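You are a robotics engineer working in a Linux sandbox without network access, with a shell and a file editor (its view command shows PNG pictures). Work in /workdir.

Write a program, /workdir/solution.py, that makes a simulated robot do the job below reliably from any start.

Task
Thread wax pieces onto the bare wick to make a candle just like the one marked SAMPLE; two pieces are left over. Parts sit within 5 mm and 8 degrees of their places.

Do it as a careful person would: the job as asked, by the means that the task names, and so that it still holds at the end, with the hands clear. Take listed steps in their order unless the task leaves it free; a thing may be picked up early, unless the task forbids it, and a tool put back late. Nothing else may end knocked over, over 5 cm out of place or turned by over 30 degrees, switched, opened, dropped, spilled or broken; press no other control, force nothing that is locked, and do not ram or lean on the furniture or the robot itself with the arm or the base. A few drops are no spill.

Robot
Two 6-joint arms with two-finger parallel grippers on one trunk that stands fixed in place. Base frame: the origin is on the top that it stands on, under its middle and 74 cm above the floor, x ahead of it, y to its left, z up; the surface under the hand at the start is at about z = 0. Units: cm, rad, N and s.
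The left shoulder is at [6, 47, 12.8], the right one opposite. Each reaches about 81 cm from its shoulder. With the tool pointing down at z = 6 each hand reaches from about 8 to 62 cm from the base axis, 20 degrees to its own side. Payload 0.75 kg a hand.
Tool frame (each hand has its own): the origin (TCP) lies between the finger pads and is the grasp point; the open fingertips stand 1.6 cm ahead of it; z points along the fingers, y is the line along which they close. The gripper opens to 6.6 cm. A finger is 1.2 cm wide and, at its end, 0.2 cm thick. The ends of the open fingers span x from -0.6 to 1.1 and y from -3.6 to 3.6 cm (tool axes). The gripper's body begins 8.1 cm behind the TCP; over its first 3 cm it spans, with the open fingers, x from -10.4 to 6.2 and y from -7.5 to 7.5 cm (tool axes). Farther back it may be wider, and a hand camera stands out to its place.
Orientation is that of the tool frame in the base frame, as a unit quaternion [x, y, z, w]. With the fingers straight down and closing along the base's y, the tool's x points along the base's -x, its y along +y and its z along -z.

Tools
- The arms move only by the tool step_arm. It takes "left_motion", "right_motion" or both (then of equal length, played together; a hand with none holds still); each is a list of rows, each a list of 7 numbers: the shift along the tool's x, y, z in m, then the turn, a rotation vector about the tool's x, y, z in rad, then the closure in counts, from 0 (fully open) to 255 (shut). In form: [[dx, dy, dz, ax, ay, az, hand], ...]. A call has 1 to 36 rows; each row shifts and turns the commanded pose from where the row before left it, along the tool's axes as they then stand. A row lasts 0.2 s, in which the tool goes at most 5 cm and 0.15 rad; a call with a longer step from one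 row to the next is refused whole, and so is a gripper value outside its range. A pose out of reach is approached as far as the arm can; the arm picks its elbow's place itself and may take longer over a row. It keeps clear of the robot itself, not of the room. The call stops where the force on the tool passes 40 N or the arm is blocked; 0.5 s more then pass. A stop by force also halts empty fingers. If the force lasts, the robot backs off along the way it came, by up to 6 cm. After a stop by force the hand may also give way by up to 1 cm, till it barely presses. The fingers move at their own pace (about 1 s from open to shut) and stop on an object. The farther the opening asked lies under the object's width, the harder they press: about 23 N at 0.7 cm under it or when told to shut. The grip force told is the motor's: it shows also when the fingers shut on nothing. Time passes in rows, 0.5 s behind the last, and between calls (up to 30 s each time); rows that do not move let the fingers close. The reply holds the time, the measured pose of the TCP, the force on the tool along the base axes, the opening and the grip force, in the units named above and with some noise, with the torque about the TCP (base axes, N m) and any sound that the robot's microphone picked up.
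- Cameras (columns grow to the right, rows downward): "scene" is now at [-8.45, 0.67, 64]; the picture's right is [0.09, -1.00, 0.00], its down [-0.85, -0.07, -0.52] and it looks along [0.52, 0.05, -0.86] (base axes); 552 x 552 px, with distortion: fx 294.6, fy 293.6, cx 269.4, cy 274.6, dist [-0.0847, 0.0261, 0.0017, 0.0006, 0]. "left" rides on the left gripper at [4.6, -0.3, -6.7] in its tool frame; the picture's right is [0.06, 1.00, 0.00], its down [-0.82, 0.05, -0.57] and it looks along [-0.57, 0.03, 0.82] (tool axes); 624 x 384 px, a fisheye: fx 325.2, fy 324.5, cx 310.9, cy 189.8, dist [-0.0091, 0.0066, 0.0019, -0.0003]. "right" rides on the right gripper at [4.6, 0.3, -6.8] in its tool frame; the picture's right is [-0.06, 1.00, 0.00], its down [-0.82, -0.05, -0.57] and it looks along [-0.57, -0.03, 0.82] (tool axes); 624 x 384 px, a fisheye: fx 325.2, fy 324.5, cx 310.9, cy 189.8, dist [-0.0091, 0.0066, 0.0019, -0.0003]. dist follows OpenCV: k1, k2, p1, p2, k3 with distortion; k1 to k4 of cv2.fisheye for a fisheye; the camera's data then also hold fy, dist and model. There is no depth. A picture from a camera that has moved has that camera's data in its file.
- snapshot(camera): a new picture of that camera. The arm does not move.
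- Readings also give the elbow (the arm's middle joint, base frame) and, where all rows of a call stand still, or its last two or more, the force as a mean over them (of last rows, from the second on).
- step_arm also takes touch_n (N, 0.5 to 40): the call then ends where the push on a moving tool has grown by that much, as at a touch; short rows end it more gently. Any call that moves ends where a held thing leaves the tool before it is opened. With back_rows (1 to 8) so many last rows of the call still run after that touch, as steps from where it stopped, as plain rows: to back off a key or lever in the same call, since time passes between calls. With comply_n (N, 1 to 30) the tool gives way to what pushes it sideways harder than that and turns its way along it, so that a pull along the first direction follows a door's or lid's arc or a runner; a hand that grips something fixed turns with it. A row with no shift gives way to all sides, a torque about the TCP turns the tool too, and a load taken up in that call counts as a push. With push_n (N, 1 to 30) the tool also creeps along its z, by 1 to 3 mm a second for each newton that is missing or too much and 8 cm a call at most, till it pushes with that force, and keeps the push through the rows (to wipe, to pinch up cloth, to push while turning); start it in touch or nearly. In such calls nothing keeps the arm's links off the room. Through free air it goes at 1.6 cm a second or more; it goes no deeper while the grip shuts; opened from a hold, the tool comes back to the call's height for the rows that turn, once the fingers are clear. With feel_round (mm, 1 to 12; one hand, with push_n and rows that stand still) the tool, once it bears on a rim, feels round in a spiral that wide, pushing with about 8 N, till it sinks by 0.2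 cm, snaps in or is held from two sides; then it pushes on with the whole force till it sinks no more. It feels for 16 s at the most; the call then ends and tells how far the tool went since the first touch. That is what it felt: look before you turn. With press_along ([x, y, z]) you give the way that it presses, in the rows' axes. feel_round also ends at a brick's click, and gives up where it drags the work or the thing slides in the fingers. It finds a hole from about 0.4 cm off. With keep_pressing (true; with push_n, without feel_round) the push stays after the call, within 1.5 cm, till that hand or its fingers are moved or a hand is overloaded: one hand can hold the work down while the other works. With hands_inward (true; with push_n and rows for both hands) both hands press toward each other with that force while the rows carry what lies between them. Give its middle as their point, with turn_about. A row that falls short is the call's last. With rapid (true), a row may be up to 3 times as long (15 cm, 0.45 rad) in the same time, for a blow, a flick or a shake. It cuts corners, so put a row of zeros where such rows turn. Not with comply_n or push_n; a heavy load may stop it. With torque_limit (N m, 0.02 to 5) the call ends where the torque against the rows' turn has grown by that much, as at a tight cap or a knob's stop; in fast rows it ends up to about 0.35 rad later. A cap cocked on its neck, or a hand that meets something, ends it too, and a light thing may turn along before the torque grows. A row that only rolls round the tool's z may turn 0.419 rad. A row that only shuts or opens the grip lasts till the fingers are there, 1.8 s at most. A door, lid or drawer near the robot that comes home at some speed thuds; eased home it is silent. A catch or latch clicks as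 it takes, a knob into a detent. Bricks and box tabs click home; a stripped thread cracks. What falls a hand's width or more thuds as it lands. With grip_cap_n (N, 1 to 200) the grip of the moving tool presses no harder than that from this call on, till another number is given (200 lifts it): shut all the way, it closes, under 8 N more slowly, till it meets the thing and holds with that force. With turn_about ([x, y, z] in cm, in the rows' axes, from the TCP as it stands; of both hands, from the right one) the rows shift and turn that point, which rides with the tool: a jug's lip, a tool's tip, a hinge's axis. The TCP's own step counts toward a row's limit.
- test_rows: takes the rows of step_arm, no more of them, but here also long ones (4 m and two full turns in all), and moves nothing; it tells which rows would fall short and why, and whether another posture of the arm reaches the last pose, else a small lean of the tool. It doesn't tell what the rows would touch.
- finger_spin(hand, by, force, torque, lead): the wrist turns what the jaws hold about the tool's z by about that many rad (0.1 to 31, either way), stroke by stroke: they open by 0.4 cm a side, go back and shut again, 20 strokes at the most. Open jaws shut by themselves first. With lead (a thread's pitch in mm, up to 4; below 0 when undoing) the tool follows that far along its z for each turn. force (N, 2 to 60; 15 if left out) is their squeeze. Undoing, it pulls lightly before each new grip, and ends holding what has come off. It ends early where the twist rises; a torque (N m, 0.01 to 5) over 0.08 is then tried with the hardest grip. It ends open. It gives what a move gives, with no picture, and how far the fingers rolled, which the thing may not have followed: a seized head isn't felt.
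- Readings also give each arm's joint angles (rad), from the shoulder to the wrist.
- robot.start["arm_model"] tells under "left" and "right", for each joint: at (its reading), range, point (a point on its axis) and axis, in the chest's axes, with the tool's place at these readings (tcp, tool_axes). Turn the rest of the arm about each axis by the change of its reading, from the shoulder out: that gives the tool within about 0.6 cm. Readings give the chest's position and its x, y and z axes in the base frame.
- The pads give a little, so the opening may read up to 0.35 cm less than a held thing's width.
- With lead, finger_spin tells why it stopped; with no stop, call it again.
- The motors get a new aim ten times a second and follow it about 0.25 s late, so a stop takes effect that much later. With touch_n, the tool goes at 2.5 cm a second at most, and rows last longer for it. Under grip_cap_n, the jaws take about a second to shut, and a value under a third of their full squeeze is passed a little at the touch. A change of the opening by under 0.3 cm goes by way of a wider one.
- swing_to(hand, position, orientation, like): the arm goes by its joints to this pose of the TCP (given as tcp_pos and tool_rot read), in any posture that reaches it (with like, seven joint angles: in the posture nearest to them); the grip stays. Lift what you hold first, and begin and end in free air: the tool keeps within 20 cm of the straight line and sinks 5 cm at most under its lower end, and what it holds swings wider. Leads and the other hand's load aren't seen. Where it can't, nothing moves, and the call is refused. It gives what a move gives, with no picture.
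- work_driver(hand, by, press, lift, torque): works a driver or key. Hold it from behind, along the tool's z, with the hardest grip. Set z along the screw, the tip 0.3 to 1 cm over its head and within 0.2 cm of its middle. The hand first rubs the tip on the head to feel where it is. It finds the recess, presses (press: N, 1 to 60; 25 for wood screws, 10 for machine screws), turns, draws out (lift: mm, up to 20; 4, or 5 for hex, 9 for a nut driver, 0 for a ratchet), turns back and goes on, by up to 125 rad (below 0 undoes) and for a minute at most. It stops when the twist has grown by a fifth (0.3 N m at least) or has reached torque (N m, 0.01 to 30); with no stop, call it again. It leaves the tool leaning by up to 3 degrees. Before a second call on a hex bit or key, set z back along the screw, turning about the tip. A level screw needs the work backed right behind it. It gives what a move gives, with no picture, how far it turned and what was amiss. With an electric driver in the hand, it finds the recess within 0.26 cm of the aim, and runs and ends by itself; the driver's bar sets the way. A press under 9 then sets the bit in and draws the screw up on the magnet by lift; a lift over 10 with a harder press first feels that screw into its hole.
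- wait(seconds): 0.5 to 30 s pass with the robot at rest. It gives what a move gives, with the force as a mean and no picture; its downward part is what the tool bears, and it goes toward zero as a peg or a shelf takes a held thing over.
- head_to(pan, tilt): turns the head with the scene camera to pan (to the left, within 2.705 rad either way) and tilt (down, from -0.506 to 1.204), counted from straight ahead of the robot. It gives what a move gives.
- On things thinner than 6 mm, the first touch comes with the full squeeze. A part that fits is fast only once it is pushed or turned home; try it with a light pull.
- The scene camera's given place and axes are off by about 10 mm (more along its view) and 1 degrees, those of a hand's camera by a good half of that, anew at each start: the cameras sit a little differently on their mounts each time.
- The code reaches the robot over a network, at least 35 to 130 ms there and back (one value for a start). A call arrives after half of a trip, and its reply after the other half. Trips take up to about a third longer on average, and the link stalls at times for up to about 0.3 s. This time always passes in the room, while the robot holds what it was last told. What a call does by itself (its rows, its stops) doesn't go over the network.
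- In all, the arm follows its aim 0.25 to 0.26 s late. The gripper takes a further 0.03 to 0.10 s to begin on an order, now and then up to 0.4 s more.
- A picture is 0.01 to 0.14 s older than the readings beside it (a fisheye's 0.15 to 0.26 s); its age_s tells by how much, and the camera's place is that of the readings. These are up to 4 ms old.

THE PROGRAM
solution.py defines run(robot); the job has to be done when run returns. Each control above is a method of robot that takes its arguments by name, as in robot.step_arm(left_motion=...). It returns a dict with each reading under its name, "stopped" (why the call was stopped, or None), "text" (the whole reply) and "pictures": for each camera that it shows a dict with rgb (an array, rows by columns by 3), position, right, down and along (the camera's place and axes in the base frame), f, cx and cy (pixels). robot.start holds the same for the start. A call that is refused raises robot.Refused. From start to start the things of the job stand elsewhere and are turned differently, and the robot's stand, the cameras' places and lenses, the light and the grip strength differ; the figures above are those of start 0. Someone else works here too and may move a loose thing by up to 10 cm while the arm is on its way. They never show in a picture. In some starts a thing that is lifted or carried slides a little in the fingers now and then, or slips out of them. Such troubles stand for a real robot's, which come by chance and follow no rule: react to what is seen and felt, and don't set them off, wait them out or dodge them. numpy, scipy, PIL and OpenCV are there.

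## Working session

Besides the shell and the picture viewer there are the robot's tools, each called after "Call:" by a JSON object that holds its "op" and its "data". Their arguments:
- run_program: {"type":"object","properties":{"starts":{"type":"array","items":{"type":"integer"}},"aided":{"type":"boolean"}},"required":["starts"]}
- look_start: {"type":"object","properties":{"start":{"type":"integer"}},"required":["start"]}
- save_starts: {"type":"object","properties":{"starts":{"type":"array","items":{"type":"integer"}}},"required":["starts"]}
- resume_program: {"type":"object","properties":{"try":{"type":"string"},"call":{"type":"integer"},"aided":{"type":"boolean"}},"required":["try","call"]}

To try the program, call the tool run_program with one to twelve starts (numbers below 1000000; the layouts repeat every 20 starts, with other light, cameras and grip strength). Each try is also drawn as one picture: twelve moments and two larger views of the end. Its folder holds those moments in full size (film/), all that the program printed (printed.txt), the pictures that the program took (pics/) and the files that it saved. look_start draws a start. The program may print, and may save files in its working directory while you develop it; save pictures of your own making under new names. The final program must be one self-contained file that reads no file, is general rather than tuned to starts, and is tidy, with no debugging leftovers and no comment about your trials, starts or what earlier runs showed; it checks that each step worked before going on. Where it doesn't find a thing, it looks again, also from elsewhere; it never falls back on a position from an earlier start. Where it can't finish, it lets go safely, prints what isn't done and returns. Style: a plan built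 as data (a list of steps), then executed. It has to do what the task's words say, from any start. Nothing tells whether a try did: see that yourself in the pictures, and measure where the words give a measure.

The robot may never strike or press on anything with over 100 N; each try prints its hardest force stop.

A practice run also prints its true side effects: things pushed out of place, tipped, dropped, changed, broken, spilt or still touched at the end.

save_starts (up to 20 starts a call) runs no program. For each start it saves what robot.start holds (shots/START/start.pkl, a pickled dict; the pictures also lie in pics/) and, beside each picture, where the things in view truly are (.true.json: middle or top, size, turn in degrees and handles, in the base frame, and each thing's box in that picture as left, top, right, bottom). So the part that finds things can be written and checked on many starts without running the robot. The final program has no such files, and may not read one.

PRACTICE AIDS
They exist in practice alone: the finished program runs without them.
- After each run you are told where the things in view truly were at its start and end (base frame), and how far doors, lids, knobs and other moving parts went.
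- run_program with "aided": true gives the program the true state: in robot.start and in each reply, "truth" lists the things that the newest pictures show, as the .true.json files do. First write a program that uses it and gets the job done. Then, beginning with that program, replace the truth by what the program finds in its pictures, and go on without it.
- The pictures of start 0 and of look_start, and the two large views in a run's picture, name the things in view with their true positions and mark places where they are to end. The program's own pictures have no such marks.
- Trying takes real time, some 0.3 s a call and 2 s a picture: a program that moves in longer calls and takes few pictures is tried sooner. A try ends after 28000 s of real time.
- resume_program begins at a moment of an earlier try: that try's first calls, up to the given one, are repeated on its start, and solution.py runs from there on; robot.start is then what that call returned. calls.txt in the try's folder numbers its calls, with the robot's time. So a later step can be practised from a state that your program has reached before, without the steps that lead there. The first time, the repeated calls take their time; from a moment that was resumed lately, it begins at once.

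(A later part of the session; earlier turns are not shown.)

```bash
cd /workdir; cat src/40_arm.py; sed -n 1,300p src/50_job.py
```

```text
# ------------------------------------------------------------------ the arms

JOINTS = [0, 1, 3, 4, 5, 6]
# The hand as spheres (x, y, z, radius) in the tool frame, fingers first.
FINGER_SPHERES = [(x, s * y, z, r) for s in (1, -1) for x, y, z, r in (
    (0.4, 3.5, 1.0, 0.6), (0.2, 3.8, -0.5, 1.0), (0.1, 4.2, -2.3, 1.6),
    (1.5, 4.4, -4.8, 1.5), (-1.5, 4.4, -4.8, 1.5), (0.0, 4.4, -6.8, 2.2))]
HAND_SPHERES = np.array(FINGER_SPHERES + [(0.3, y, -9.3, 2.7) for y in (-5.5, -2.7, 0, 2.7, 5.5)] + [
    (5.3, 0, -8.2, 1.3), (-2.6, 0, -8.6, 0.9), (-8.5, 0, -12, 3.2), (-5, 0, -12, 2), (0, 0, -12.5, 3.6), (0, 0, -16.5, 3.8)])
LINK_RADIUS = 4.2
OPEN_WIDTH = 6.6
FRICTION = np.array([0.008, 0.012, 0.009, 0.005, 0.005, 0.009])    # how far each joint trails its command
SAG = np.array([0.003, -0.019, -0.010, 0.0, 0.002, 0.0])           # and what the arm's weight asks for on top
MOST_LAG = 0.018    # beyond that, something is in the way and is not to be pressed on
RUN_UP = 1.5


class Trouble(Exception):
    """A step did not work; the message says what was seen."""


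class Arm:
    """One arm: its kinematics, its last command and its last readings."""

    def __init__(self, robot, side):
        self.robot, self.side = robot, side
        model = robot.start["arm_model"][side]
        chest = np.array(robot.start["chest position"], float)
        axes = orthonormal(robot.start["chest axes"])
        self.at = np.array(model["at"])[JOINTS]
        self.limits = np.array(model["range"])[JOINTS]
        self.points = np.array(model["point"])[JOINTS] @ axes.T + chest
        self.axes = unit(np.array(model["axis"])[JOINTS] @ axes.T)
        self.tcp_at = axes @ model["tcp"] + chest
        self.rot_at = axes @ orthonormal(model["tool_axes"])
        self.shoulder = self.points[1]
        self.grip = 0
        self.lag = self.way = None
        self.creep = np.zeros(3)    # from where the joints read at the end of a move to where the hand then settles
        self.read(robot.start)
        self.aim_at_reading()

    def read(self, reply):
        self.pos = np.array(reply[self.side + "_tcp_pos"], float)
        self.rot = Rotation.from_quat(reply[self.side + "_tool_rot"]).as_matrix()
        self.q = np.array(reply[self.side + "_joint angles"], float)[JOINTS]
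        self.width = reply[self.side + "_width"]

    def aim_at_reading(self):
        """Takes the readings for the commanded pose, which is near enough until it is pinned down again."""
        self.aim_pos, self.aim_rot, self.aim_q = self.pos.copy(), self.rot.copy(), self.q.copy()
        self.adrift = True

    def pin_down(self):
        """Commands the present aim outright, since rows only count from the command before."""
        self.read(self.robot.swing_to(hand=self.side, position=self.aim_pos.tolist(),
                                      orientation=Rotation.from_matrix(self.aim_rot).as_quat().tolist(),
                                      like=np.insert(self.aim_q, 2, 0).tolist()))
        self.adrift = False
        note("  pinned", self.side, self.pos - self.aim_pos, ((self.q - self.aim_q) * 1000).round())  # DEV

    def forward(self, q):
        """The TCP, the tool's axes, and each joint's point and axis at these angles."""
        rot, shift, points, axes = np.eye(3), np.zeros(3), [], []
        for point, axis, angle in zip(self.points, self.axes, q - self.at):
            point, axis = rot @ point + shift, rot @ axis
            step = turn(axis * angle)
            rot, shift = step @ rot, step @ (shift - point) + point
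            points.append(point)
            axes.append(axis)
        return rot @ self.tcp_at + shift, rot @ self.rot_at, np.array(points), np.array(axes)

    def heading_to(self, point):
        return float(np.arctan2(point[1] - self.shoulder[1], point[0] - self.shoulder[0]))

    def solve(self, pos, rot, seed=None):
        """Joint angles for a pose, or None where the arm does not reach it."""
        if seed is None:
            sign = self.axes[0][2]
            waist = self.at[0] + sign * (self.heading_to(pos) - self.heading_to(self.points[4]))
            seed = np.array([waist, 0.1, 1.7, 0.0, 1.2, 0.0])
            _, level, _, axes = self.forward(seed)
            wanted = turn_between(rot[:, 2], level[:, 2]) @ rot[:, 0]
            seed[5] = np.arctan2(np.cross(level[:, 0], wanted) @ axes[5], level[:, 0] @ wanted)
        q = np.array(seed, float)
        for _ in range(40):
            tcp, now, points, axes = self.forward(q)
            error = np.r_[pos - tcp, rotvec_of(rot @ now.T)]
            if np.abs(error).max() < 1e-5:
                q[5] = (q[5] + np.pi) % (2 * np.pi) - np.pi
                inside = (q > self.limits[:, 0] + 0.04) & (q < self.limits[:, 1] - 0.04)
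                return q if inside.all() and q[4] > 0.15 and q[2] > 0.3 else None
            step = np.linalg.lstsq(np.vstack([np.cross(axes, tcp - points).T, axes.T]), error, rcond=None)[0]
            q += step * min(1.0, 0.4 / np.abs(step).max())
        return None

    def spheres(self, q):
        """The hand, the forearm and the upper arm as spheres in the base frame."""
        tcp, rot, points, _ = self.forward(q)
        links = np.vstack([np.linspace(points[4], points[2], 8), np.linspace(points[2], points[1], 7)[1:5]])
        return np.vstack([np.column_stack([HAND_SPHERES[:, :3] @ rot.T + tcp, HAND_SPHERES[:, 3]]),
                          np.column_stack([links, np.full(len(links), LINK_RADIUS)])])

    def joint_line(self, q0, q1, step=3.6):
        """Joint angles from q0 to q1, each within one row of the one before."""
        poses = [self.forward(q)[:2] for q in np.linspace(q0, q1, 7)]
        rows = max(max(np.linalg.norm(b[0] - a[0]) / step, np.linalg.norm(rotvec_of(b[1] @ a[1].T)) / 0.12)
                   for a, b in zip(poses, poses[1:]))
        return list(np.linspace(q0, q1, int(np.ceil(6 * rows)) + 2)[1:])

    def straight(self, q0, pos, rot, step):
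        """Joint angles that take the TCP from q0 straight to a pose, or None."""
        start, start_rot = self.forward(q0)[:2]
        swing = rotvec_of(rot @ start_rot.T)
        count = int(np.ceil(max(np.linalg.norm(pos - start) / step, np.linalg.norm(swing) / 0.1, 1e-3)))
        path = [q0]
        for part in np.linspace(0, 1, count + 1)[1:]:
            q = self.solve(start + part * (pos - start), turn(part * swing) @ start_rot, path[-1])
            if q is None or np.abs(q - path[-1]).max() > 0.6:
                return None
            path.append(q)
        return path[1:]

    def rise(self, height):
        """Joint angles that take the TCP straight up to a height, or else as far up as it goes and then to an easy pose."""
        lifts = np.linspace(max(height - self.aim_pos[2], 0), 0, 8)
        paths = [self.straight(self.aim_q, self.aim_pos + lift * UP, self.aim_rot, 3.0) for lift in lifts]
        if paths[0] is not None:
            return paths[0]
        path = next((path for path in paths if path is not None), [self.aim_q])
        heading = self.heading_to(self.aim_pos)
        reach = np.clip(np.linalg.norm((self.aim_pos - self.shoulder)[:2]), 28, 58)
        easy = self.solve(np.r_[(self.shoulder + reach * forward_of(heading))[:2], height], tool_down(heading, 0.6))
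        return path + ([] if easy is None else self.joint_line(path[-1], easy))

    def rows(self, path):
        pos, rot, rows = self.aim_pos, self.aim_rot, []
        for q in path:
            next_pos, next_rot = self.forward(q)[:2]
            rows.append([float(v) for v in (*rot.T @ (next_pos - pos) / 100, *rotvec_of(rot.T @ next_rot), self.grip)])
            pos, rot = next_pos, next_rot
        return rows

    def would_reach(self, path):
        return "fall short" not in self.robot.test_rows(**{self.side + "_motion": self.rows(path)})["text"]

    def send(self, path, **options):
        """One call through these joint angles; gives why it fell short, or None."""
        reply = self.robot.step_arm(**{self.side + "_motion": self.rows(path)}, **options)
        self.read(reply)
        self.aim_q = path[-1]
        self.aim_pos, self.aim_rot = self.forward(self.aim_q)[:2]
        reason = reply["stopped"] or ("out of reach" if "out of reach" in reply["text"] else None)
        if reason:
            self.aim_at_reading()
        elif np.linalg.norm(self.pos - self.aim_pos) > 3.5 or np.abs(self.q - self.aim_q).max() > 0.15:
            return "held back"
        return reason

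    def follow(self, path, **options):
        """Moves through these joint angles and comes to rest at the last."""
        path = list(path) + [path[-1]]
        for first in range(0, len(path), 36):
            reason = self.send(path[first:first + 36], **options)
            if reason:
                raise Trouble(f"the {self.side} arm fell short ({reason})")

    def go_straight(self, pos, rot, step=2.0, **options):
        path = self.straight(self.aim_q, pos, rot, step)
        if path is None:
            raise Trouble(f"the {self.side} arm does not reach that far")
        self.follow(path, **options)

    def slide(self, shift, step=2.0, **options):
        """Shifts the commanded pose, so that the hand keeps its lag."""
        self.go_straight(self.aim_pos + shift, self.aim_rot, step, **options)

    def come_down_to(self, pos, rot, within, tries=4):
        """Brings the readings to a pose, each joint arriving the way it will go on downward.

        Friction then holds every joint back by the same amount each time, so that the lag can be allowed for."""
        pos = pos - self.creep
        goal = self.solve(pos, rot, self.aim_q)
        above, below = (self.solve(pos + way * RUN_UP * UP, rot, goal) for way in (1, -1))
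        if goal is None or above is None or below is None:
            raise Trouble(f"the {self.side} arm does not reach that far")
        if self.lag is None:
            self.way = np.where(below - goal < 0.002, -1, 1)
            self.lag = self.way * FRICTION + SAG
        back = -self.way * np.maximum(np.abs(above - goal), 2.8 * FRICTION)
        for attempt in range(tries):
            aim = goal + self.lag
            self.follow(self.joint_line(self.aim_q, aim + back, 2.5) + [aim + part * back for part in (1, 0.6, 0.3, 0.1, 0)])
            miss = np.linalg.norm(self.forward(self.q)[0] - pos)
            usual = self.way * FRICTION + SAG
            self.lag = np.clip(self.lag + (0.7 if miss < 0.25 else 1) * (goal - self.q), usual - MOST_LAG, usual + MOST_LAG)
            note("  come down", attempt, self.forward(self.q)[0] - pos, "lag", (self.lag * 1000).round(), self.way)  # DEV
            if miss < within:
                break

    def stand(self):
        self.send([self.aim_q])

    def set_width(self, width):
        self.grip = int(round(255 * (1 - width / OPEN_WIDTH)))
        self.stand()

    def holds(self, shape, within=0.6):
        return abs(self.width + 0.15 - 2 * shape.radius) < within


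class Hand(Arm):
    """An arm with the camera that rides on it."""

    def __init__(self, robot, side):
        super().__init__(robot, side)
        self.first_picture = picture = Picture(robot.start["pictures"][side])
        self.given_mount = self.rot_at.T @ picture.rot, self.rot_at.T @ (picture.pos - self.tcp_at)
        self.mount = fit_mount(picture, *self.given_mount)
        self.usual_up = UP    # how the true upright looks to this hand at the wick, by several views
        self.up = UP          # and how it looked last
        self.tip_error = np.zeros(3)    # how far from its place the wick's tip is by this hand's readings
        self.tip_doubt = 1.7

    def look(self):
        """A new picture, placed by the mount as the fingers show it; notes the tool's pose at that time."""
        picture = Picture(self.robot.snapshot(camera=self.side)["pictures"][self.side], self.first_picture.cast)
        if self.grip == 0 and self.width > OPEN_WIDTH - 0.1 and self.mount[2] < 0.9:
            self.mount = max(self.mount, fit_mount(picture, *self.given_mount), key=lambda mount: mount[2])
        self.rot = picture.rot @ self.given_mount[0].T
        self.pos = picture.pos - self.rot @ self.given_mount[1]
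        self.creep = np.clip(self.pos - self.forward(self.q)[0], -0.3, 0.3)
        picture.rot, picture.pos = self.rot @ self.mount[0], self.pos + self.rot @ self.mount[1]
        return picture

    def to_tool(self, sighting):
        """The middle and the axis, in the tool frame, of a thing that this camera saw."""
        return self.mount[0] @ sighting.centre + self.mount[1], self.mount[0] @ sighting.axis

    def from_tool(self, centre, axis):
        return Sighting((centre - self.mount[1]) @ self.mount[0], axis @ self.mount[0])

    def view_under(self, shape, centre, axis):
        """The depths under a piece, held so in the tool frame, at which this camera sees a wick."""
        held, picture, depths = self.from_tool(centre, axis), self.first_picture, np.arange(0.1, 10, 0.1)
        pixels = picture.pixel(held.centre - np.outer(shape.height / 2 + depths, held.axis))
        rim = picture.pixel(outline(shape, held.centre, held.axis, 24))[:, 1].min()
        return depths[picture.shows(pixels) & (pixels[:, 1] < rim)]


def gaps(spheres, cylinders):
    """For each sphere, how far it is from the nearest upright cylinder (x, y, radius, top)."""
    cylinders = np.asarray(cylinders, float)
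    aside = np.linalg.norm(spheres[:, None, :2] - cylinders[:, :2], axis=2) - cylinders[:, 2]
    above = spheres[:, None, 2] - cylinders[:, 3]
    outside = np.hypot(np.maximum(aside, 0), np.maximum(above, 0))
    return (outside + np.minimum(np.maximum(aside, above), 0)).min(axis=1) - spheres[:, 3]


def gap_between(a, b):
    return float((np.linalg.norm(a[:, None, :3] - b[:, :3], axis=2) - a[:, None, 3] - b[:, 3]).min())


# ------------------------------------------------------------------ the job

LEANS = np.radians([28, 37, 46])    # the fingers lean forward, so that the wick passes in front of the gripper's body
LEAN = LEANS[0]
TRAVEL_HEIGHT = 26.0
WATCH_GAP = 5.5          # so far over the wick, a held piece leaves its tip in view
FIRST_GAP, LAST_GAP = 2.2, 0.6    # the gaps at which the hole is set over the wick
WATCH_ANGLE = np.radians(130)    # between the headings of the hand that holds and the one that watches
LONGEST_SLIDE = 6.0      # how far a piece may be left to slide down the wick by itself
STEEPEST_HOLD = 65       # degrees between the fingers and a held piece's axis
HOVER = 2.8              # from the grasp up to where the open fingers clear the piece
MISS_ALLOWED = (0.35, 0.45, 0.27)    # ahead of, beside and over a grasp
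# How far over a piece's underside the fingertips' lowest corner is set.
TIP_RISE = {"disc": 0.2, "small disc": 0.2, "bead": 0.45, "cone": 0.12}
# The trunk: its foot as upright cylinders (x, y, radius, top), its mast as spheres.
FOOT = [(0, 0, 5.4, 5), (0, 0, 4.8, 7.5), (0, 0, 3.9, 13)]
MAST = np.linspace([0, 0, 13, 2.6], [-12, 0, 60, 3.0], 20)


def board_round(picture, centre):
    """For every tenth degree round a piece, how much of a board shows where a fingertip would come down."""
    ways = np.array([forward_of(angle) for angle in np.radians(np.arange(0, 360, 10))])
    points = centre + np.array([3.2, 3.7, 4.2])[:, None, None] * ways
    return picture.sample(picture.likeness("board"), picture.pixel(picture.to_camera(points))).max(axis=0)


def white_points(picture, foot):
    """The points of a dish's plate that show white."""
    points = np.mgrid[-5:5.1:0.5, -5:5.1:0.5, 0:1].reshape(3, -1).T
    points = points[np.linalg.norm(points, axis=1) < 5] + foot + height_of([]) * UP
    return points[picture.sample(picture.likeness("white"), picture.pixel(picture.to_camera(points))) > 0.8]


@dataclass
class Spot:
    """What is known of a loose piece."""
    centre: np.ndarray
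    axis: np.ndarray
    board: np.ndarray
    seen_near: bool = False


@dataclass(frozen=True)
class Grasp:
    """A way to take a piece; the lean counts from the piece's own axis."""
    piece: Piece
    hand: Hand
    heading: float
    lean: float

    def seat(self):
        """The piece's middle in the tool frame, with the fingertips just over its underside."""
        shape, rot = self.piece.shape, tool_down(0, np.clip(self.lean, LEANS[0], LEANS[-1]))
        return [0.9, 0, 1.6] + np.array([0.15, 0, shape.height / 2 - TIP_RISE[shape.name]]) @ rot

    def pose(self, spot, back=0.0, up=0.0):
        """The fingertips on both sides of the piece; or so far back and up from there."""
        rot = turn_between(UP, spot.axis) @ tool_down(self.heading, self.lean)
        return spot.centre - rot @ self.seat() - back * forward_of(self.heading) + up * UP, rot

    def look_pose(self, spot, up):
        """A pose over the grasp from which the hand's camera has the piece in the middle of its view."""
        lean = np.arcsin(self.pose(spot)[1][:, 2] @ forward_of(self.heading))
        return self.pose(spot, up * np.tan(min(lean, LEANS[-1]) + np.radians(15)) - 1, up)


def grasps_of(piece, spot, hand):
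    """The grasps to choose from; a piece that lies steeply may also be taken just to be laid down flat."""
    headings = list(hand.heading_to(spot.centre) + np.radians(np.arange(-150, 151, 15)))
    steep = degrees_between(spot.axis, UP) > 12
    if steep:
        headings += [np.arctan2(way * spot.axis[1], way * spot.axis[0]) for way in (1, -1)]
    for heading in headings:
        slope = np.arctan2(spot.axis @ forward_of(heading), spot.axis[2])
        for lean in (*LEANS, *(LEANS + slope if steep else ())):
            yield Grasp(piece, hand, heading, lean)


def height_of_body(hand, q):
    """How far the hand, apart from its fingers, keeps over the table."""
    body = hand.spheres(q)[len(FINGER_SPHERES):]
    return (body[:, 2] - body[:, 3]).min()


@dataclass
class Offset:
    """How a held piece stands to the wick, in the base frame."""
    aside: np.ndarray    # from the wick to the mouth of the hole
    gap: float           # from the wick's tip up to the piece's underside
    sure: bool           # whether both cameras saw the wick


class Workshop:
    """The robot at its table: what it knows, and the steps it can take."""

    def __init__(self, robot):
        self.robot = robot
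        self.hands = [Hand(robot, side) for side in ("left", "right")]
        self.scene_cast = Picture(robot.start["pictures"]["scene"]).cast
        self.scene_error = np.zeros(3)
        self.head = robot.start["head pan, tilt"]
        self.dish = self.sample = None
        self.plates = []            # for each dish, the points of it that showed white at the last survey
        self.spots = {}
        self.wanted, self.layers = [], []
        self.grasp = self.origin = None
        self.held = None            # the held piece's middle and axis in the tool frame
        self.carries = 0            # how often it has been taken to the wick in this hold
        self.heading = None         # the holding hand's heading at the wick
        self.tip = None             # the wick's tip by the holding hand's readings
        self.watched_tip = None     # and by those of the watching hand
        self.over_wick = False      # whether the piece was last known over the wick
        self.tried_grasps = []
        self.misses = []            # the pieces and places at which a near look found nothing

    def other(self, hand):
        return self.hands[hand is self.hands[0]]

    # ---- keeping clear

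    def tall_things(self):
        things = list(FOOT)
        if self.dish is not None:
            things += [(*self.dish[:2], 0.3, DISH_LEVEL + WICK_TOP), (*self.sample[:2], DISC.radius, DISH_LEVEL + WICK_TOP)]
        if self.layers:
            things += [(*self.dish[:2], DISC.radius, DISH_LEVEL + height_of(self.layers))]
        return things

    def low_things(self, but):
        things = [(*spot.centre[:2], piece.shape.radius, piece.shape.height + BOARD_HEIGHT)
                  for piece, spot in self.spots.items() if piece != but]
        things += [(*hand.shoulder[:2], 10.5, 3) for hand in self.hands]
        return things + [(*self.dish[:2], DISH.radius, DISH_LEVEL + height_of([])), (*self.sample[:2], DISH.radius + 1.5, 3)]

    def clearance(self, hand, path):
        """The least gap on a path to the tall things, the arms' bases and the other arm."""
        other = self.other(hand)
        others, things = np.vstack([other.spheres(other.aim_q), MAST]), self.tall_things()
        bases = [(*arm.shoulder[:2], 8, 16) for arm in self.hands]
        return min(min(gaps(spheres, things).min(), gaps(spheres[:len(HAND_SPHERES)], bases).min(), gap_between(spheres, others))
                   for spheres in (hand.spheres(q) for q in path))

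    def rest_pose(self, hand):
        pos = np.array([32, np.sign(hand.shoulder[1]) * 42, 28.0])
        return pos, tool_down(hand.heading_to(pos), LEAN)

    def route(self, hand, pos, rot, height, detour=()):
        """Up to a height, across by the joints, and straight down to a pose; or None."""
        goal = hand.solve(pos, rot)
        above = None if goal is None else hand.solve(np.r_[pos[:2], max(pos[2], height)], rot, goal)
        down = None if above is None else hand.straight(above, pos, rot, 3.0)
        if down is None:
            return None
        path = hand.rise(height)
        for q in (*detour, above):
            path += hand.joint_line(path[-1], q)
        return path + down

    def travel(self, hand, pos, rot):
        """Takes a hand to a pose by the first way that keeps well clear, or else by the clearest."""
        rest = [hand.solve(*self.rest_pose(hand))]
        ways = []
        for height, detour in ((TRAVEL_HEIGHT, ()), (21, ()), (32, ()), (TRAVEL_HEIGHT, rest), (21, rest)):
            path = self.route(hand, pos, rot, height, detour)
            if path is not None:
                ways.append((self.clearance(hand, path), path))
                if ways[-1][0] > min(3.5, self.clearance(hand, [path[0], path[-1]]) - 0.3):
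                    break
        gap, path = max(ways, key=lambda way: way[0], default=(-1, None))
        note("  travel", hand.side, pos, "gap", gap, len(ways))  # DEV
        if path is None or gap < min(0.3, self.clearance(hand, [hand.aim_q]) - 0.3):
            raise Trouble(f"the {hand.side} arm has no clear way")
        hand.follow(path)

    def rest(self):
        for hand in sorted(self.hands, key=lambda hand: self.grasp is not None and hand is self.grasp.hand):
            pos, rot = self.rest_pose(hand)
            if np.linalg.norm(hand.aim_pos - pos) > 1:
                self.travel(hand, pos, rot)
            if hand.adrift:
                note("  before pin", hand.side, hand.pos - hand.aim_pos)  # DEV
                hand.pin_down()

    # ---- looking

    def scene_picture(self):
        picture = Picture(self.robot.snapshot(camera="scene")["pictures"]["scene"], self.scene_cast)
        picture.pos -= self.scene_error
        return picture

    def loose_pieces(self, picture):
        """The loose pieces in a picture, and the pixels that the two candles hide."""
        sample, stack = (covered_by(picture, foot, 3.6, height) for foot, height in (
            (self.sample, WICK_TOP), (self.dish, height_of(self.layers) + 0.5)))
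        hidden = {colour: sample | stack * any(piece.colour == colour for piece in self.layers) for colour in WAX_COLOURS}
        for foot in (self.sample, self.dish):
            hidden["white"] |= covered_by(picture, foot - 0.6 * UP, DISH.radius + 0.3, 1.2)
        for piece, centre in self.misses:
            if sum(other == piece and np.linalg.norm(centre - place) < 3 for other, place in self.misses) > 1:
                hidden[piece.colour] |= covered_by(picture, centre - UP, 3.5, 2)
        found = find_pieces(picture, [piece for piece in PIECES if piece not in self.layers], hidden)
        for piece, centre in found.items():
            level = DISH_LEVEL + height_of([]) + piece.shape.height / 2
            on_dish = picture.on_level(picture.pixel(picture.to_camera(centre)), level)
            if any(np.linalg.norm((on_dish - foot)[:2]) < DISH.radius for foot in (self.sample, self.dish)):
                found[piece] = on_dish
        return {piece: Spot(centre, UP, board_round(picture, centre)) for piece, centre in found.items()}, sample | stack

    def survey(self):
        """With the arms out of the way, finds the dishes and the loose pieces in the scene camera."""
        self.rest()
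        picture = self.scene_picture()
        sample, dish = find_dishes(picture, self.layers, self.sample, self.dish)
        note("dishes", sample, dish)  # DEV
        if self.dish is None and (sample is None or dish is None):
            raise Trouble("the sample and the bare wick's dish are not both in view")
        self.sample, self.dish = (new if old is None or new is not None and np.linalg.norm(new - old) > 1.5 else old
                                  for old, new in ((self.sample, sample), (self.dish, dish)))
        self.plates = [white_points(picture, foot) for foot in (self.sample, self.dish)]
        spots, hidden = self.loose_pieces(picture)
        for piece, spot in self.spots.items():
            if picture.sample(ndimage.maximum_filter(hidden, 9).astype(float), picture.pixel(picture.to_camera([spot.centre])))[0]:
                spots[piece] = spot
        self.spots = spots
        note("survey", [f"{p} {s.centre[:2].round()}" for p, s in self.spots.items()])  # DEV

    def check_dishes(self):
        """Makes sure that no bare table shows where the dishes stood, since a hand might come down on a moved one."""
        picture = self.scene_picture()
        warmth = picture.chroma[..., 0] - picture.chroma[..., 1]
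        bare = soft((warmth - 0.46) / 0.04) * soft((picture.light - 60) / 10)
        for points in self.plates:
            note("  plates", len(points), picture.sample(bare, picture.pixel(picture.to_camera(points))).sum())  # DEV
            if picture.sample(bare, picture.pixel(picture.to_camera(points))).sum() > 0.15 * len(points) + 10:
                raise Trouble("a dish has been moved")

    def post_of(self, point, heading):
        """The pose from which a hand's camera sees a place on the table and a wick standing there."""
        return np.r_[point[:2], 29] - 15 * forward_of(heading), tool_down(heading, np.radians(18))

    def posts(self, watcher):
        """The headings from which a hand can watch the wick, best first: clear, and across a holder's line of sight."""
        costs = {}
        for swing in np.radians(np.arange(-60, 61, 10)):
            heading = watcher.heading_to(self.dish) + swing
            q = watcher.solve(*self.post_of(self.dish, heading))
            if q is not None:
                amiss = 0 if self.held is None else abs(np.arccos(np.cos(heading - self.heading)) - WATCH_ANGLE)
                costs[heading] = abs(swing) + 6 * amiss - min(self.clearance(watcher, [q]), 4)
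        return sorted(costs, key=costs.get)

    def views_of_dish(self, watcher, within):
        """Takes a hand from post to post; gives each picture that shows the dish, and the dish's middle in it."""
        for heading in self.posts(watcher)[:7]:
            self.travel(watcher, *self.post_of(self.dish, heading))
            picture = watcher.look()
            like = picture.likeness("white", *(piece.colour for piece in self.layers))
            guess = Sighting(picture.to_camera(self.dish), watcher.usual_up @ picture.rot)
            dish = sight(picture, like, DISH, guess, within, 0.05)
            note("  plate", dish.support, dish.fill)  # DEV
            if dish.score > 0.35:
                yield picture, picture.to_base(dish.centre)

    def views_of_wick(self, watcher, within, doubt):
        """From post to post, the foot and the direction of the wick wherever it shows plainly."""
        for picture, foot in self.views_of_dish(watcher, within):
            axis, plain = wick_axis(picture, picture.to_camera(foot), watcher.usual_up @ picture.rot,
                                    height_of(self.layers) + 0.3, doubt)
            note("  dish", 0.0, 0.0, foot, picture.rot @ axis, "wick", plain)  # DEV
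            if plain > 0.3 and degrees_between(picture.rot @ axis, UP) < 12:
                yield foot, picture.rot @ axis

    def learn_wick(self, hand):
        """Notes how the upright looks to a hand, once three views of the bare wick agree; gives the wick's foot."""
        views = []
        for view in self.views_of_wick(hand, 7, 2.0):
            views.append(view)
            for _, middle in views:
                alike = [(foot, up) for foot, up in views if degrees_between(up, middle) < 1.5]
                if len(alike) >= 3:
                    foot, up = np.mean(alike, axis=0)
                    hand.up = hand.usual_up = unit(up)
                    return foot
        raise Trouble("no upright wick shows on the dish")

    def find_wick_dish(self):
        """Both hands look at the dish from near, which also tells how far off the scene camera is."""
        feet = [self.learn_wick(hand) for hand in self.hands]
        error = (self.dish - np.mean(feet, axis=0)) * [1, 1, 0]
        self.scene_error += error
        self.dish, self.sample, self.spots = self.dish - error, self.sample - error, {}
        tip = np.mean([foot + WICK_TOP * hand.up for foot, hand in zip(feet, self.hands)], axis=0)
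        for hand in self.hands:
            hand.tip_error = tip - self.dish - WICK_TOP * UP

    def watch_wick(self, watcher):
        """Takes a hand to a post from which its camera has the wick's tip in view."""
        for foot, up in self.views_of_wick(watcher, 4, 0.3):
```

```bash
cd /workdir; sed -n 300,741p src/50_job.py
```

```text
        for foot, up in self.views_of_wick(watcher, 4, 0.3):
            if degrees_between(up, watcher.usual_up) < 4:
                watcher.up, self.watched_tip = up, foot + WICK_TOP * up
                return
        raise Trouble("no upright wick shows on the dish")

    def check_stack(self, piece, picture, foot, up):
        """Counts a piece as threaded where a picture shows it on top of the stack."""
        middle = foot + (height_of(self.layers) + piece.shape.height / 2) * up
        guess = Sighting(picture.to_camera(middle), up @ picture.rot)
        seen = sight(picture, picture.likeness(piece.colour), replace(piece.shape, holed=False), guess, 2, 0.05,
                     depth_doubt=0.03)
        note("  top", seen.support, seen.fill, picture.rot @ (seen.centre - guess.centre))  # DEV
        if seen.score > 0.3 and np.linalg.norm(seen.centre - guess.centre) < 1.0:
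            self.layers.append(piece)
            self.over_wick = False
        return piece in self.layers

    def read_candle(self, foot):
        """Reads a candle's pieces from several sides, until enough views agree; a plain one counts for more."""
        views = []
        for hand in self.hands:
            for swing in np.radians([0, 20, -20, 40, -40]):
                heading = hand.heading_to(foot) + swing
                pose = np.r_[foot[:2], 15.5] - 15.5 * forward_of(heading), tool_down(heading, np.radians(35))
                q = hand.solve(*pose)
                if q is not None:
                    cost = abs(swing) + np.linalg.norm(foot - hand.shoulder) / 20 - min(self.clearance(hand, [q]), 4)
                    views.append((cost, hand, pose))
        votes = Counter()
        for _, hand, pose in sorted(views, key=lambda view: view[0]):
            if self.clearance(hand, [hand.solve(*pose)]) < 2:
                continue
            self.travel(hand, *pose)
            picture = hand.look()
            layers, plain = read_stack(picture, picture.to_camera(foot), UP @ picture.rot)
            note("  read", hand.side, [str(piece) for piece in layers], plain)  # DEV
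            votes[tuple(layers)] += plain * (plain > 0.25)
            if votes[tuple(layers)] > 1.2:
                return layers
        raise Trouble("the views of the candle do not agree")

    def read_sample(self):
        self.rest()
        self.wanted = self.read_candle(self.sample)

    def other_views(self):
        """Pictures of the table with the head turned, and then from the hands."""
        for pan in (0.6, -0.6):
            self.robot.head_to(pan=pan, tilt=self.head[1])
            picture = self.scene_picture()
            self.robot.head_to(pan=self.head[0], tilt=self.head[1])
            yield picture
        for hand in self.hands:
            side = np.sign(hand.shoulder[1])
            for point in (self.dish, self.sample, (8, side * 5), (50, side * 25), (40, side * 55), (0, side * 20)):
                pose = self.post_of(point, hand.heading_to(point))
                q = hand.solve(*pose)
                if q is not None and self.clearance(hand, [q]) > 2:
                    self.travel(hand, *pose)
                    yield hand.look()
            self.rest()

    def find(self, piece):
        """Finds a piece on the table, unless it is in the fingers or has come to lie on the stack."""
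        self.survey()
        if self.held is not None:
            return
        if self.over_wick:
            for watcher in self.hands:
                for picture, foot in islice(self.views_of_dish(watcher, 4), 2):
                    if self.check_stack(piece, picture, foot, watcher.usual_up):
                        return
                self.rest()
            self.over_wick = False
        if piece in self.spots:
            return
        for picture in self.other_views():
            spot = self.loose_pieces(picture)[0].get(piece)
            if spot is not None:
                self.spots[piece] = spot
                return self.rest()
        self.misses.clear()
        raise Trouble(f"the {piece} is nowhere in view")

    # ---- picking

    def grasp_cost(self, grasp):
        """How awkward a grasp is; infinite where it cannot be done."""
        hand, spot = grasp.hand, self.spots[grasp.piece]
        poses = [grasp.pose(spot), grasp.pose(spot, 0, HOVER + RUN_UP), grasp.look_pose(spot, 4), grasp.look_pose(spot, 8),
                 grasp.pose(spot, 0, 21 - spot.centre[2])]
        path = []
        for pose in poses:
            path.append(hand.solve(*pose, path[-1] if path else None))
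            if path[-1] is None:
                return np.inf
        tall = self.clearance(hand, path)
        if tall < 0.3 or height_of_body(hand, path[0]) < 1:
            return np.inf
        low = min(gaps(hand.spheres(q)[:len(HAND_SPHERES)], self.low_things(grasp.piece)).min() for q in path[:3])
        swing = np.arccos(np.cos(grasp.heading - hand.heading_to(spot.centre)))
        sides = (int(round(np.degrees(grasp.heading) / 10)) + np.array([[8, 9, 10], [26, 27, 28]])) % 36
        rot = poses[0][1]
        if grasp.lean in LEANS:
            view = hand.view_under(grasp.piece.shape, grasp.seat(), spot.axis @ rot)
            hold = 4 * (grasp.lean - LEAN) + max(20 - np.sum(view > FIRST_GAP + 0.6), 0) / 5
        else:
            hold = 4 + 2 * max(abs(grasp.lean) - LEAN, 0)
        tried = sum((old.piece, old.hand) == (grasp.piece, hand) and np.cos(grasp.heading - old.heading) > 0.9
                    for old in self.tried_grasps)
        return (hold + swing + np.linalg.norm(spot.centre - hand.shoulder) / 25 + 2 * tried
                + max(4 - tall, 0) ** 2 / 3 + 3 * max(1 - low, 0) ** 2 + 1.5 * spot.board[sides].max(axis=1).sum()
                + 60 * max(abs(rot[2, 1]) - 0.06, 0) ** 2 + 10 * max(0.5 - path[0][4], 0))

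    def robot_allows(self, grasp):
        """Whether the robot, which keeps clear of itself, would go all the way to a grasp and a little beyond."""
        hand, spot = grasp.hand, self.spots[grasp.piece]
        path = self.route(hand, *grasp.look_pose(spot, 8), 21)
        if path is None:
            return False
        path = path[-1::-3][::-1]
        for pose in (grasp.look_pose(spot, 4), grasp.pose(spot, 0, HOVER), grasp.pose(spot, 0, -0.8)):
            path.append(hand.solve(*pose, path[-1]))
            if path[-1] is None:
                return False
        return hand.would_reach(path)

    def choose_grasp(self, piece, present=None):
        """The easiest grasp; the present one is kept where it is nearly as good."""
        costs = {grasp: self.grasp_cost(grasp) for hand in self.hands for grasp in grasps_of(piece, self.spots[piece], hand)}
        if present is not None:
            costs[present] = self.grasp_cost(present) - 1
        for grasp in sorted(costs, key=costs.get)[:30]:
            note("  grasp choice", grasp.hand.side, "cost", costs[grasp], "swing", np.degrees(grasp.heading - grasp.hand.heading_to(self.spots[piece].centre)), "lean", np.degrees(grasp.lean))  # DEV
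            if costs[grasp] < np.inf and self.robot_allows(grasp):
                return grasp
        raise Trouble(f"no hand gets at the {piece}")

    def sight_piece(self, hand, piece, within):
        """Looks at a loose piece from near and notes where it is and how it lies."""
        picture, spot, shape = hand.look(), self.spots[piece], piece.shape
        like, up = picture.likeness(piece.colour), UP @ picture.rot
        guess = Sighting(picture.to_camera(spot.centre), spot.axis @ picture.rot)
        seen = sight(picture, like, shape, guess, within, 0.3, tipped(guess.axis, 25, 5))
        if not spot.seen_near and seen.score < (0.8 if shape is CONE else 0.6):
            axes = tipped(up, 50, 8) + tipped(up, 90, 10) + (tipped(up, 135, 8) + [-up] if shape is CONE else [])
            fallen = max((sight(picture, like, shape, Sighting(guess.centre, axis), within, 0.3) for axis in axes),
                         key=lambda fit: fit.score)
            seen = fallen if fallen.score > max(seen.score + 0.1, 0.45) else seen
        centre, axis = picture.to_base(seen.centre), picture.rot @ seen.axis
        note("  piece", seen.support, seen.fill, seen.hole, centre, axis)  # DEV
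        nearest = min((other for other in self.spots if other.colour == piece.colour),
                      key=lambda other: np.linalg.norm(self.spots[other].centre - centre))
        least = 0.2 if np.linalg.norm(centre - spot.centre) < 1 else 0.38
        if seen.score < least or not -1.5 < centre[2] < 7 or nearest != piece:
            self.misses.append((piece, self.spots.pop(piece).centre))
            raise Trouble(f"the {piece} is not where it was")
        spot.centre, spot.axis, spot.seen_near = centre, -axis if axis[2] < 0 and shape is not CONE else axis, True

    def miss(self, piece, within):
        """By a new look, how far the hand is ahead of, beside and over its grasp; the piece is to have stayed put."""
        hand, spot = self.grasp.hand, self.spots[piece]
        before = spot.centre
        self.sight_piece(hand, piece, within)
        if np.linalg.norm(spot.centre - before) > within:
            raise Trouble(f"the {piece} has moved")
        miss = hand.pos - self.grasp.pose(spot)[0]
        note("  miss" if miss[2] < 1.5 else "  over", miss @ forward_of(self.grasp.heading), miss @ hand.rot[:, 1], miss[2])  # DEV
        return np.abs([miss @ forward_of(self.grasp.heading), miss @ hand.rot[:, 1], miss[2]])

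    def approach(self, piece):
        """Takes a hand to where it has a near look at a piece, and settles on a grasp by that look."""
        spot = self.spots[piece]
        self.grasp = grasp = self.choose_grasp(piece)
        self.travel(grasp.hand, *grasp.look_pose(spot, 8))
        try:
            self.sight_piece(grasp.hand, piece, 5)
            self.grasp = self.choose_grasp(piece, grasp)
        finally:
            self.tried_grasps.append(self.grasp)
        if self.grasp != grasp:
            if self.grasp.hand is not grasp.hand:
                self.rest()
            self.travel(self.grasp.hand, *self.grasp.look_pose(spot, 8))
            self.miss(piece, 3.5)

    def reach_round(self, piece):
        """Brings the open fingers to both sides of a piece."""
        grasp, hand, spot = self.grasp, self.grasp.hand, self.spots[piece]
        self.check_dishes()
        hand.go_straight(*grasp.look_pose(spot, 4), 1.0)
        self.miss(piece, 2.5)
        hand.lag = None
        for allowed in np.outer([1.0, 1.1, 1.2, 1.3, 1.4, 1.6], MISS_ALLOWED):
            hand.come_down_to(*grasp.pose(spot, 0, HOVER), 0.2)
            if np.all(self.miss(piece, 1.5)[:2] < allowed[:2]):
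                hand.slide((grasp.pose(spot)[0] - hand.pos)[2] * UP, 0.7)
                if np.all(self.miss(piece, 1.5) < allowed):
                    return
                hand.slide(HOVER * UP)
        raise Trouble(f"the fingers do not get round the {piece}")

    def sight_held(self, piece, either_way_up=False):
        """Looks at the piece in the fingers and notes how it sits there."""
        hand = self.grasp.hand
        picture = hand.look()
        guess = hand.from_tool(*self.held)
        axes = tipped(guess.axis, 25, 4) + ([-guess.axis] if either_way_up else [])
        seen = sight(picture, picture.likeness(piece.colour), piece.shape, guess, 1.5, 0.3, axes)
        note("  held", seen.support, seen.fill, seen.hole, *hand.to_tool(seen), hand.width)  # DEV
        if seen.score < 0.2 or not hand.holds(piece.shape):
            raise Trouble(f"the {piece} is not between the fingers")
        self.held = hand.to_tool(seen)
        return picture, seen

    def take(self, piece):
        hand, self.origin = self.grasp.hand, self.spots.pop(piece)
        self.held = (self.origin.centre - hand.pos) @ hand.rot * [1, 0, 1], self.origin.axis @ hand.rot
        self.carries = 0
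        hand.set_width(0)
        hand.slide(4 * UP, 1.0)
        self.sight_held(piece, either_way_up=piece.shape is CONE)

    def free_places(self, piece):
        """Places on the bare table with room all round, best first."""
        self.survey()
        picture, things = self.scene_picture(), self.low_things(piece) + FOOT
        places = np.mgrid[12:49:3, -36:37:3, 0:1].reshape(3, -1).T + piece.shape.height / 2 * UP
        room = gaps(np.column_stack([places - 5 * UP, np.zeros(len(places))]), [(*thing[:3], 30) for thing in things])
        bare = np.array([board_round(picture, place).max() < 0.3 for place in places])
        costs = np.abs(places[:, 1]) / 10 + np.linalg.norm(places - self.origin.centre, axis=1) / 20 - np.minimum(room, 8)
        return [places[k] for k in np.argsort(costs) if bare[k] and room[k] > 4.5][:15]

    def laying_poses(self, place):
        """The poses that set the held piece down at a place, the most level first."""
        hand, shape, (centre, axis) = self.grasp.hand, self.grasp.piece.shape, self.held
        axis = -axis if axis[2] > 0 and shape is not CONE else axis
        for part in np.linspace(1, 0, 11):
            for heading in [hand.heading_to(place) + swing for swing in np.radians([0, 40, -40])] + [self.grasp.heading]:
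                rot = tool_down(heading, LEAN)
                rot = turn(part * rotvec_of(turn_between(rot @ axis, UP))) @ rot
                slope = np.arccos(np.clip((rot @ axis)[2], -1, 1))
                rise = max(r * np.sin(slope) - z * np.cos(slope) for r, z in shape.rings) - shape.height / 2
                pos = place + (rise + 0.3) * UP - rot @ centre
                q = hand.solve(pos, rot)
                if (q is not None and height_of_body(hand, q) > 1.5 and self.clearance(hand, [q]) > 1
                        and gaps(hand.spheres(q)[:len(HAND_SPHERES)], self.low_things(self.grasp.piece)).min() > 0
                        and self.route(hand, pos, rot, 21) is not None):
                    yield slope, pos, rot

    def put_down(self):
        """Lays the held piece down as level as the arm can hold it: where there is room, or else where it came from."""
        hand, piece = self.grasp.hand, self.grasp.piece
        places = self.free_places(piece) if hand.holds(piece.shape) else []
        fallback = (np.pi, *self.grasp.pose(self.origin, 0, 0.3))
        poses = [next(self.laying_poses(place), fallback) for place in places + [self.origin.centre]]
        slope, pos, rot = min(poses, key=lambda pose: round(pose[0] / 0.3))
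        note("  put down", len(places), "slope", np.degrees(slope), pos)  # DEV
        self.travel(hand, pos + 3 * UP, rot)
        self.over_wick = False
        hand.slide((pos - hand.pos)[2] * UP, 0.7)
        self.open_hand()
        self.tried_grasps = [grasp for grasp in self.tried_grasps if grasp.lean in LEANS]

    def open_hand(self):
        self.grasp.hand.set_width(OPEN_WIDTH)
        self.held = None

    def sits_well(self, piece):
        """Whether the hand can still thread the piece as it sits in the fingers."""
        try:
            self.sight_held(piece)
            self.choose_heading(piece)
        except Trouble:
            return False
        return True

    def get_clear(self, piece):
        """Parks both arms; a piece that sits badly in the fingers is laid down, and empty fingers are opened."""
        if self.held is not None:
            self.grasp.hand.stand()
            if not self.grasp.hand.holds(piece.shape, 2.0):
                self.open_hand()
        self.rest()
        if self.held is not None and (not self.sits_well(piece) or self.carries >= 2):
            self.put_down()
            self.rest()

    # ---- threading

    def level_pose(self, piece, mouth, heading):
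        """The pose that holds the piece level with the lower mouth of its hole at that point."""
        centre, axis = self.held
        rot = tool_down(heading, LEAN)
        rot = turn_between(rot @ axis, self.grasp.hand.up) @ rot
        return mouth - rot @ (centre - axis * piece.shape.height / 2), rot

    def depth(self, piece):
        """How far down the wick the hand can take the piece: to the stack, or till the wick's tip nears the hand."""
        centre, axis = self.held
        lengths = np.arange(0, WICK_TOP - height_of(self.layers) - 0.25, 0.05)
        tips = centre + (lengths[:, None] - piece.shape.height / 2) * axis
        body = HAND_SPHERES[len(FINGER_SPHERES):]
        near = (np.linalg.norm(tips[:, None] - body[:, :3], axis=2) - body[:, 3]).min(axis=1) < 0.2
        return lengths[np.argmax(near) if near.any() else -1]

    def choose_heading(self, piece):
        """The heading in which the arm most easily follows the piece down the wick."""
        hand, tip, depth = self.grasp.hand, self.expected_tip(), self.depth(piece)
        bare, view = WICK_TOP - height_of(self.layers), hand.view_under(piece.shape, *self.held) - LAST_GAP
        headings = []
        for swing in np.radians([0, 20, -20, 40, -40]):
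            heading = hand.heading_to(self.dish) + swing
            top = hand.solve(*self.level_pose(piece, tip + WATCH_GAP * UP, heading))
            path = None if top is None else hand.straight(top, *self.level_pose(piece, tip - (depth + 1) * UP, heading), 1.5)
            if path is not None:
                headings.append((abs(swing) + 4 * max(0.5 - min(q[4] for q in path), 0), heading))
        note("  heading", len(headings), "depth", depth, "fall", bare - depth, "view", view[[0, -1]] if len(view) else None)  # DEV
        steep, in_view = degrees_between(self.held[1], -UP) > STEEPEST_HOLD, np.sum((view > 0.5) & (view < bare - 0.3)) >= 5
        if steep or not headings or not in_view or bare - depth > LONGEST_SLIDE:
            raise Trouble(f"the {piece} sits askew in the fingers")
        return min(headings)[1]

    def expected_tip(self):
        return self.dish + WICK_TOP * UP + self.grasp.hand.tip_error

    def carry(self, piece):
        """Holds the piece level over the wick."""
        self.heading, self.tip = self.choose_heading(piece), self.expected_tip()
        if self.carries:
            self.grasp.hand.tip_doubt = 2.4
        self.over_wick, self.carries = True, self.carries + 1
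        self.travel(self.grasp.hand, *self.level_pose(piece, self.tip + WATCH_GAP * UP, self.heading))

    def measure(self, piece):
        """The held piece's offset from the wick, each camera telling the part across its own view."""
        hand, watcher, shape = self.grasp.hand, self.other(self.grasp.hand), piece.shape
        low = height_of(self.layers) + 0.3
        own, held = self.sight_held(piece)
        mouth = own.to_base(held.centre - held.axis * shape.height / 2)
        sideways = hand.rot[:, 1]
        foot = self.tip + sideways * (sideways @ (self.expected_tip() - self.tip)) - WICK_TOP * hand.up
        own_normal, own_plain = find_wick(own, own.to_camera(foot), hand.up @ own.rot, low, WICK_TOP - 0.5,
                                          hand.tip_doubt, silhouette(own, shape, held))
        own_normal = own.rot @ own_normal if own_plain > 0.35 else unit(np.cross(hand.up, self.tip - own.pos))
        tip = self.tip - own_normal * (own_normal @ (self.tip - own.pos))

        side = watcher.look()
        side_tip, side_up = side.to_camera(self.watched_tip), watcher.up @ side.rot
        guess = Sighting(side_tip + (own.to_base(held.centre) - tip) @ side.rot,
                         unit(side_up + (own.rot @ held.axis - hand.up) @ side.rot))
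        across = unit(np.cross(guess.axis, guess.centre))
        bare = replace(shape, half=across * np.sign(side.rot @ across @ forward_of(self.heading)))
        seen = sight(side, side.likeness(piece.colour), bare, guess, 2.5, 0.01, depth_doubt=1.0)
        side_normal, side_plain = find_wick(side, side_tip - WICK_TOP * side_up, side_up, low, WICK_TOP - 0.2, 0.6,
                                            silhouette(side, shape, seen), 0.005)
        if side_plain < 0.25:
            side_normal = unit(np.cross(side_up, side_tip))
        side_mouth = seen.centre - seen.axis * shape.height / 2

        aside = np.linalg.solve([side.rot @ side_normal, own_normal, UP], [side_normal @ side_mouth, own_normal @ (mouth - own.pos), 0])
        rough, ray = side.rot @ (side_mouth - side_tip), side.rot @ side_mouth
        gap = rough[2] + ray[2] * (aside - rough)[:2] @ ray[:2] / (ray[:2] @ ray[:2])
        note("  measure", seen.support, seen.fill, seen.hole, "wick", side_plain, own_plain, "rough", rough, "aside", aside[:2], "gap", gap, "tilt", np.degrees(own_normal @ own.rot @ held.axis), "creep", hand.creep, "tip", mouth - aside - gap * UP)  # DEV
        if seen.score < 0.25:
            raise Trouble(f"the watching camera does not find the {piece}")
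        self.tip = mouth - aside - gap * UP
        return Offset(aside, float(gap), own_plain > 0.35 and side_plain > 0.25)

    def align(self, piece):
        """Brings the hole from well over the wick to just over its tip."""
        hand = self.grasp.hand
        self.watch_wick(self.other(hand))
        hand.lag, found, gap = None, False, FIRST_GAP
        for attempt in range(10):
            hand.come_down_to(*self.level_pose(piece, self.tip + gap * UP, self.heading), 0.1, 1 if gap > LAST_GAP else 3)
            before, offset = self.tip, self.measure(piece)
            found = found or offset.sure
            if attempt == 3 and not found:
                raise Trouble("the wick does not show under the piece")
            level = degrees_between(hand.rot @ self.held[1], hand.up) < 4
            if found and level and np.linalg.norm(offset.aside) < 0.13 + 0.01 * attempt and offset.gap < 1.0:
                return offset
            steady = offset.sure and np.linalg.norm(self.tip - before) < 1
            if steady and attempt > 1:
                self.tip = (self.tip + before) / 2
            gap = LAST_GAP if steady else max(gap - 0.7, LAST_GAP)
        raise Trouble(f"the {piece} does not come to rest over the wick")

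    def try_on(self, piece):
        """Lowers the piece a little at a time; gives its offset once the wick is in the hole, else None."""
        hand = self.grasp.hand
        offset = self.align(piece)
        axis = self.held[1]
        for aim, least in ((-0.35, 0.5), (-1.2, -0.45), (-1.3, -0.8)):
            hand.slide((aim - offset.gap) * UP, 0.4)
            offset = self.measure(piece)
            note("  try on", aim, "gap", offset.gap, "turned", degrees_between(axis, self.held[1]))  # DEV
            if offset.gap > least or np.linalg.norm(offset.aside) > 0.5 or degrees_between(axis, self.held[1]) > 7:
                return None
            if offset.gap < -0.8:
                return offset
        return None

    def lower(self, piece, gap):
        """Takes a threaded piece down the wick; a touch ends that early."""
        hand = self.grasp.hand
        height = hand.pos[2]
        try:
            hand.slide(-max(self.depth(piece) + gap, 0) * UP, 1.0, touch_n=12)
        except Trouble as trouble:
            note("  lowering ended", trouble)  # DEV
            if hand.pos[2] > height:
                raise

    def thread(self, piece):
        """Sets the piece on the wick and lowers it to the stack."""
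        hand = self.grasp.hand
        for _ in range(3):
            offset = self.try_on(piece)
            if offset is not None:
                return self.lower(piece, offset.gap)
            hand.slide((WATCH_GAP + 1) * UP)
            self.sight_held(piece)
            self.choose_heading(piece)
        raise Trouble(f"the wick does not enter the {piece}")

    def let_go(self, piece):
        """Opens the fingers, lifts them off the wick and checks that the piece lies on the stack."""
        hand, watcher = self.grasp.hand, self.other(self.grasp.hand)
        self.open_hand()
        hand.slide((self.tip[2] + 4.5 - hand.pos[2]) * UP, 2.5)
        if not self.check_stack(piece, watcher.look(), self.watched_tip - WICK_TOP * watcher.up, watcher.up):
            raise Trouble(f"the {piece} does not show on top of the stack")
        hand.tip_error, hand.tip_doubt = self.tip - self.dish - WICK_TOP * UP, 1.1

    def check_candle(self):
        self.rest()
        layers = self.read_candle(self.dish)
        if layers != self.wanted:
            raise Trouble("the candle reads " + ", ".join(map(str, layers)))
```

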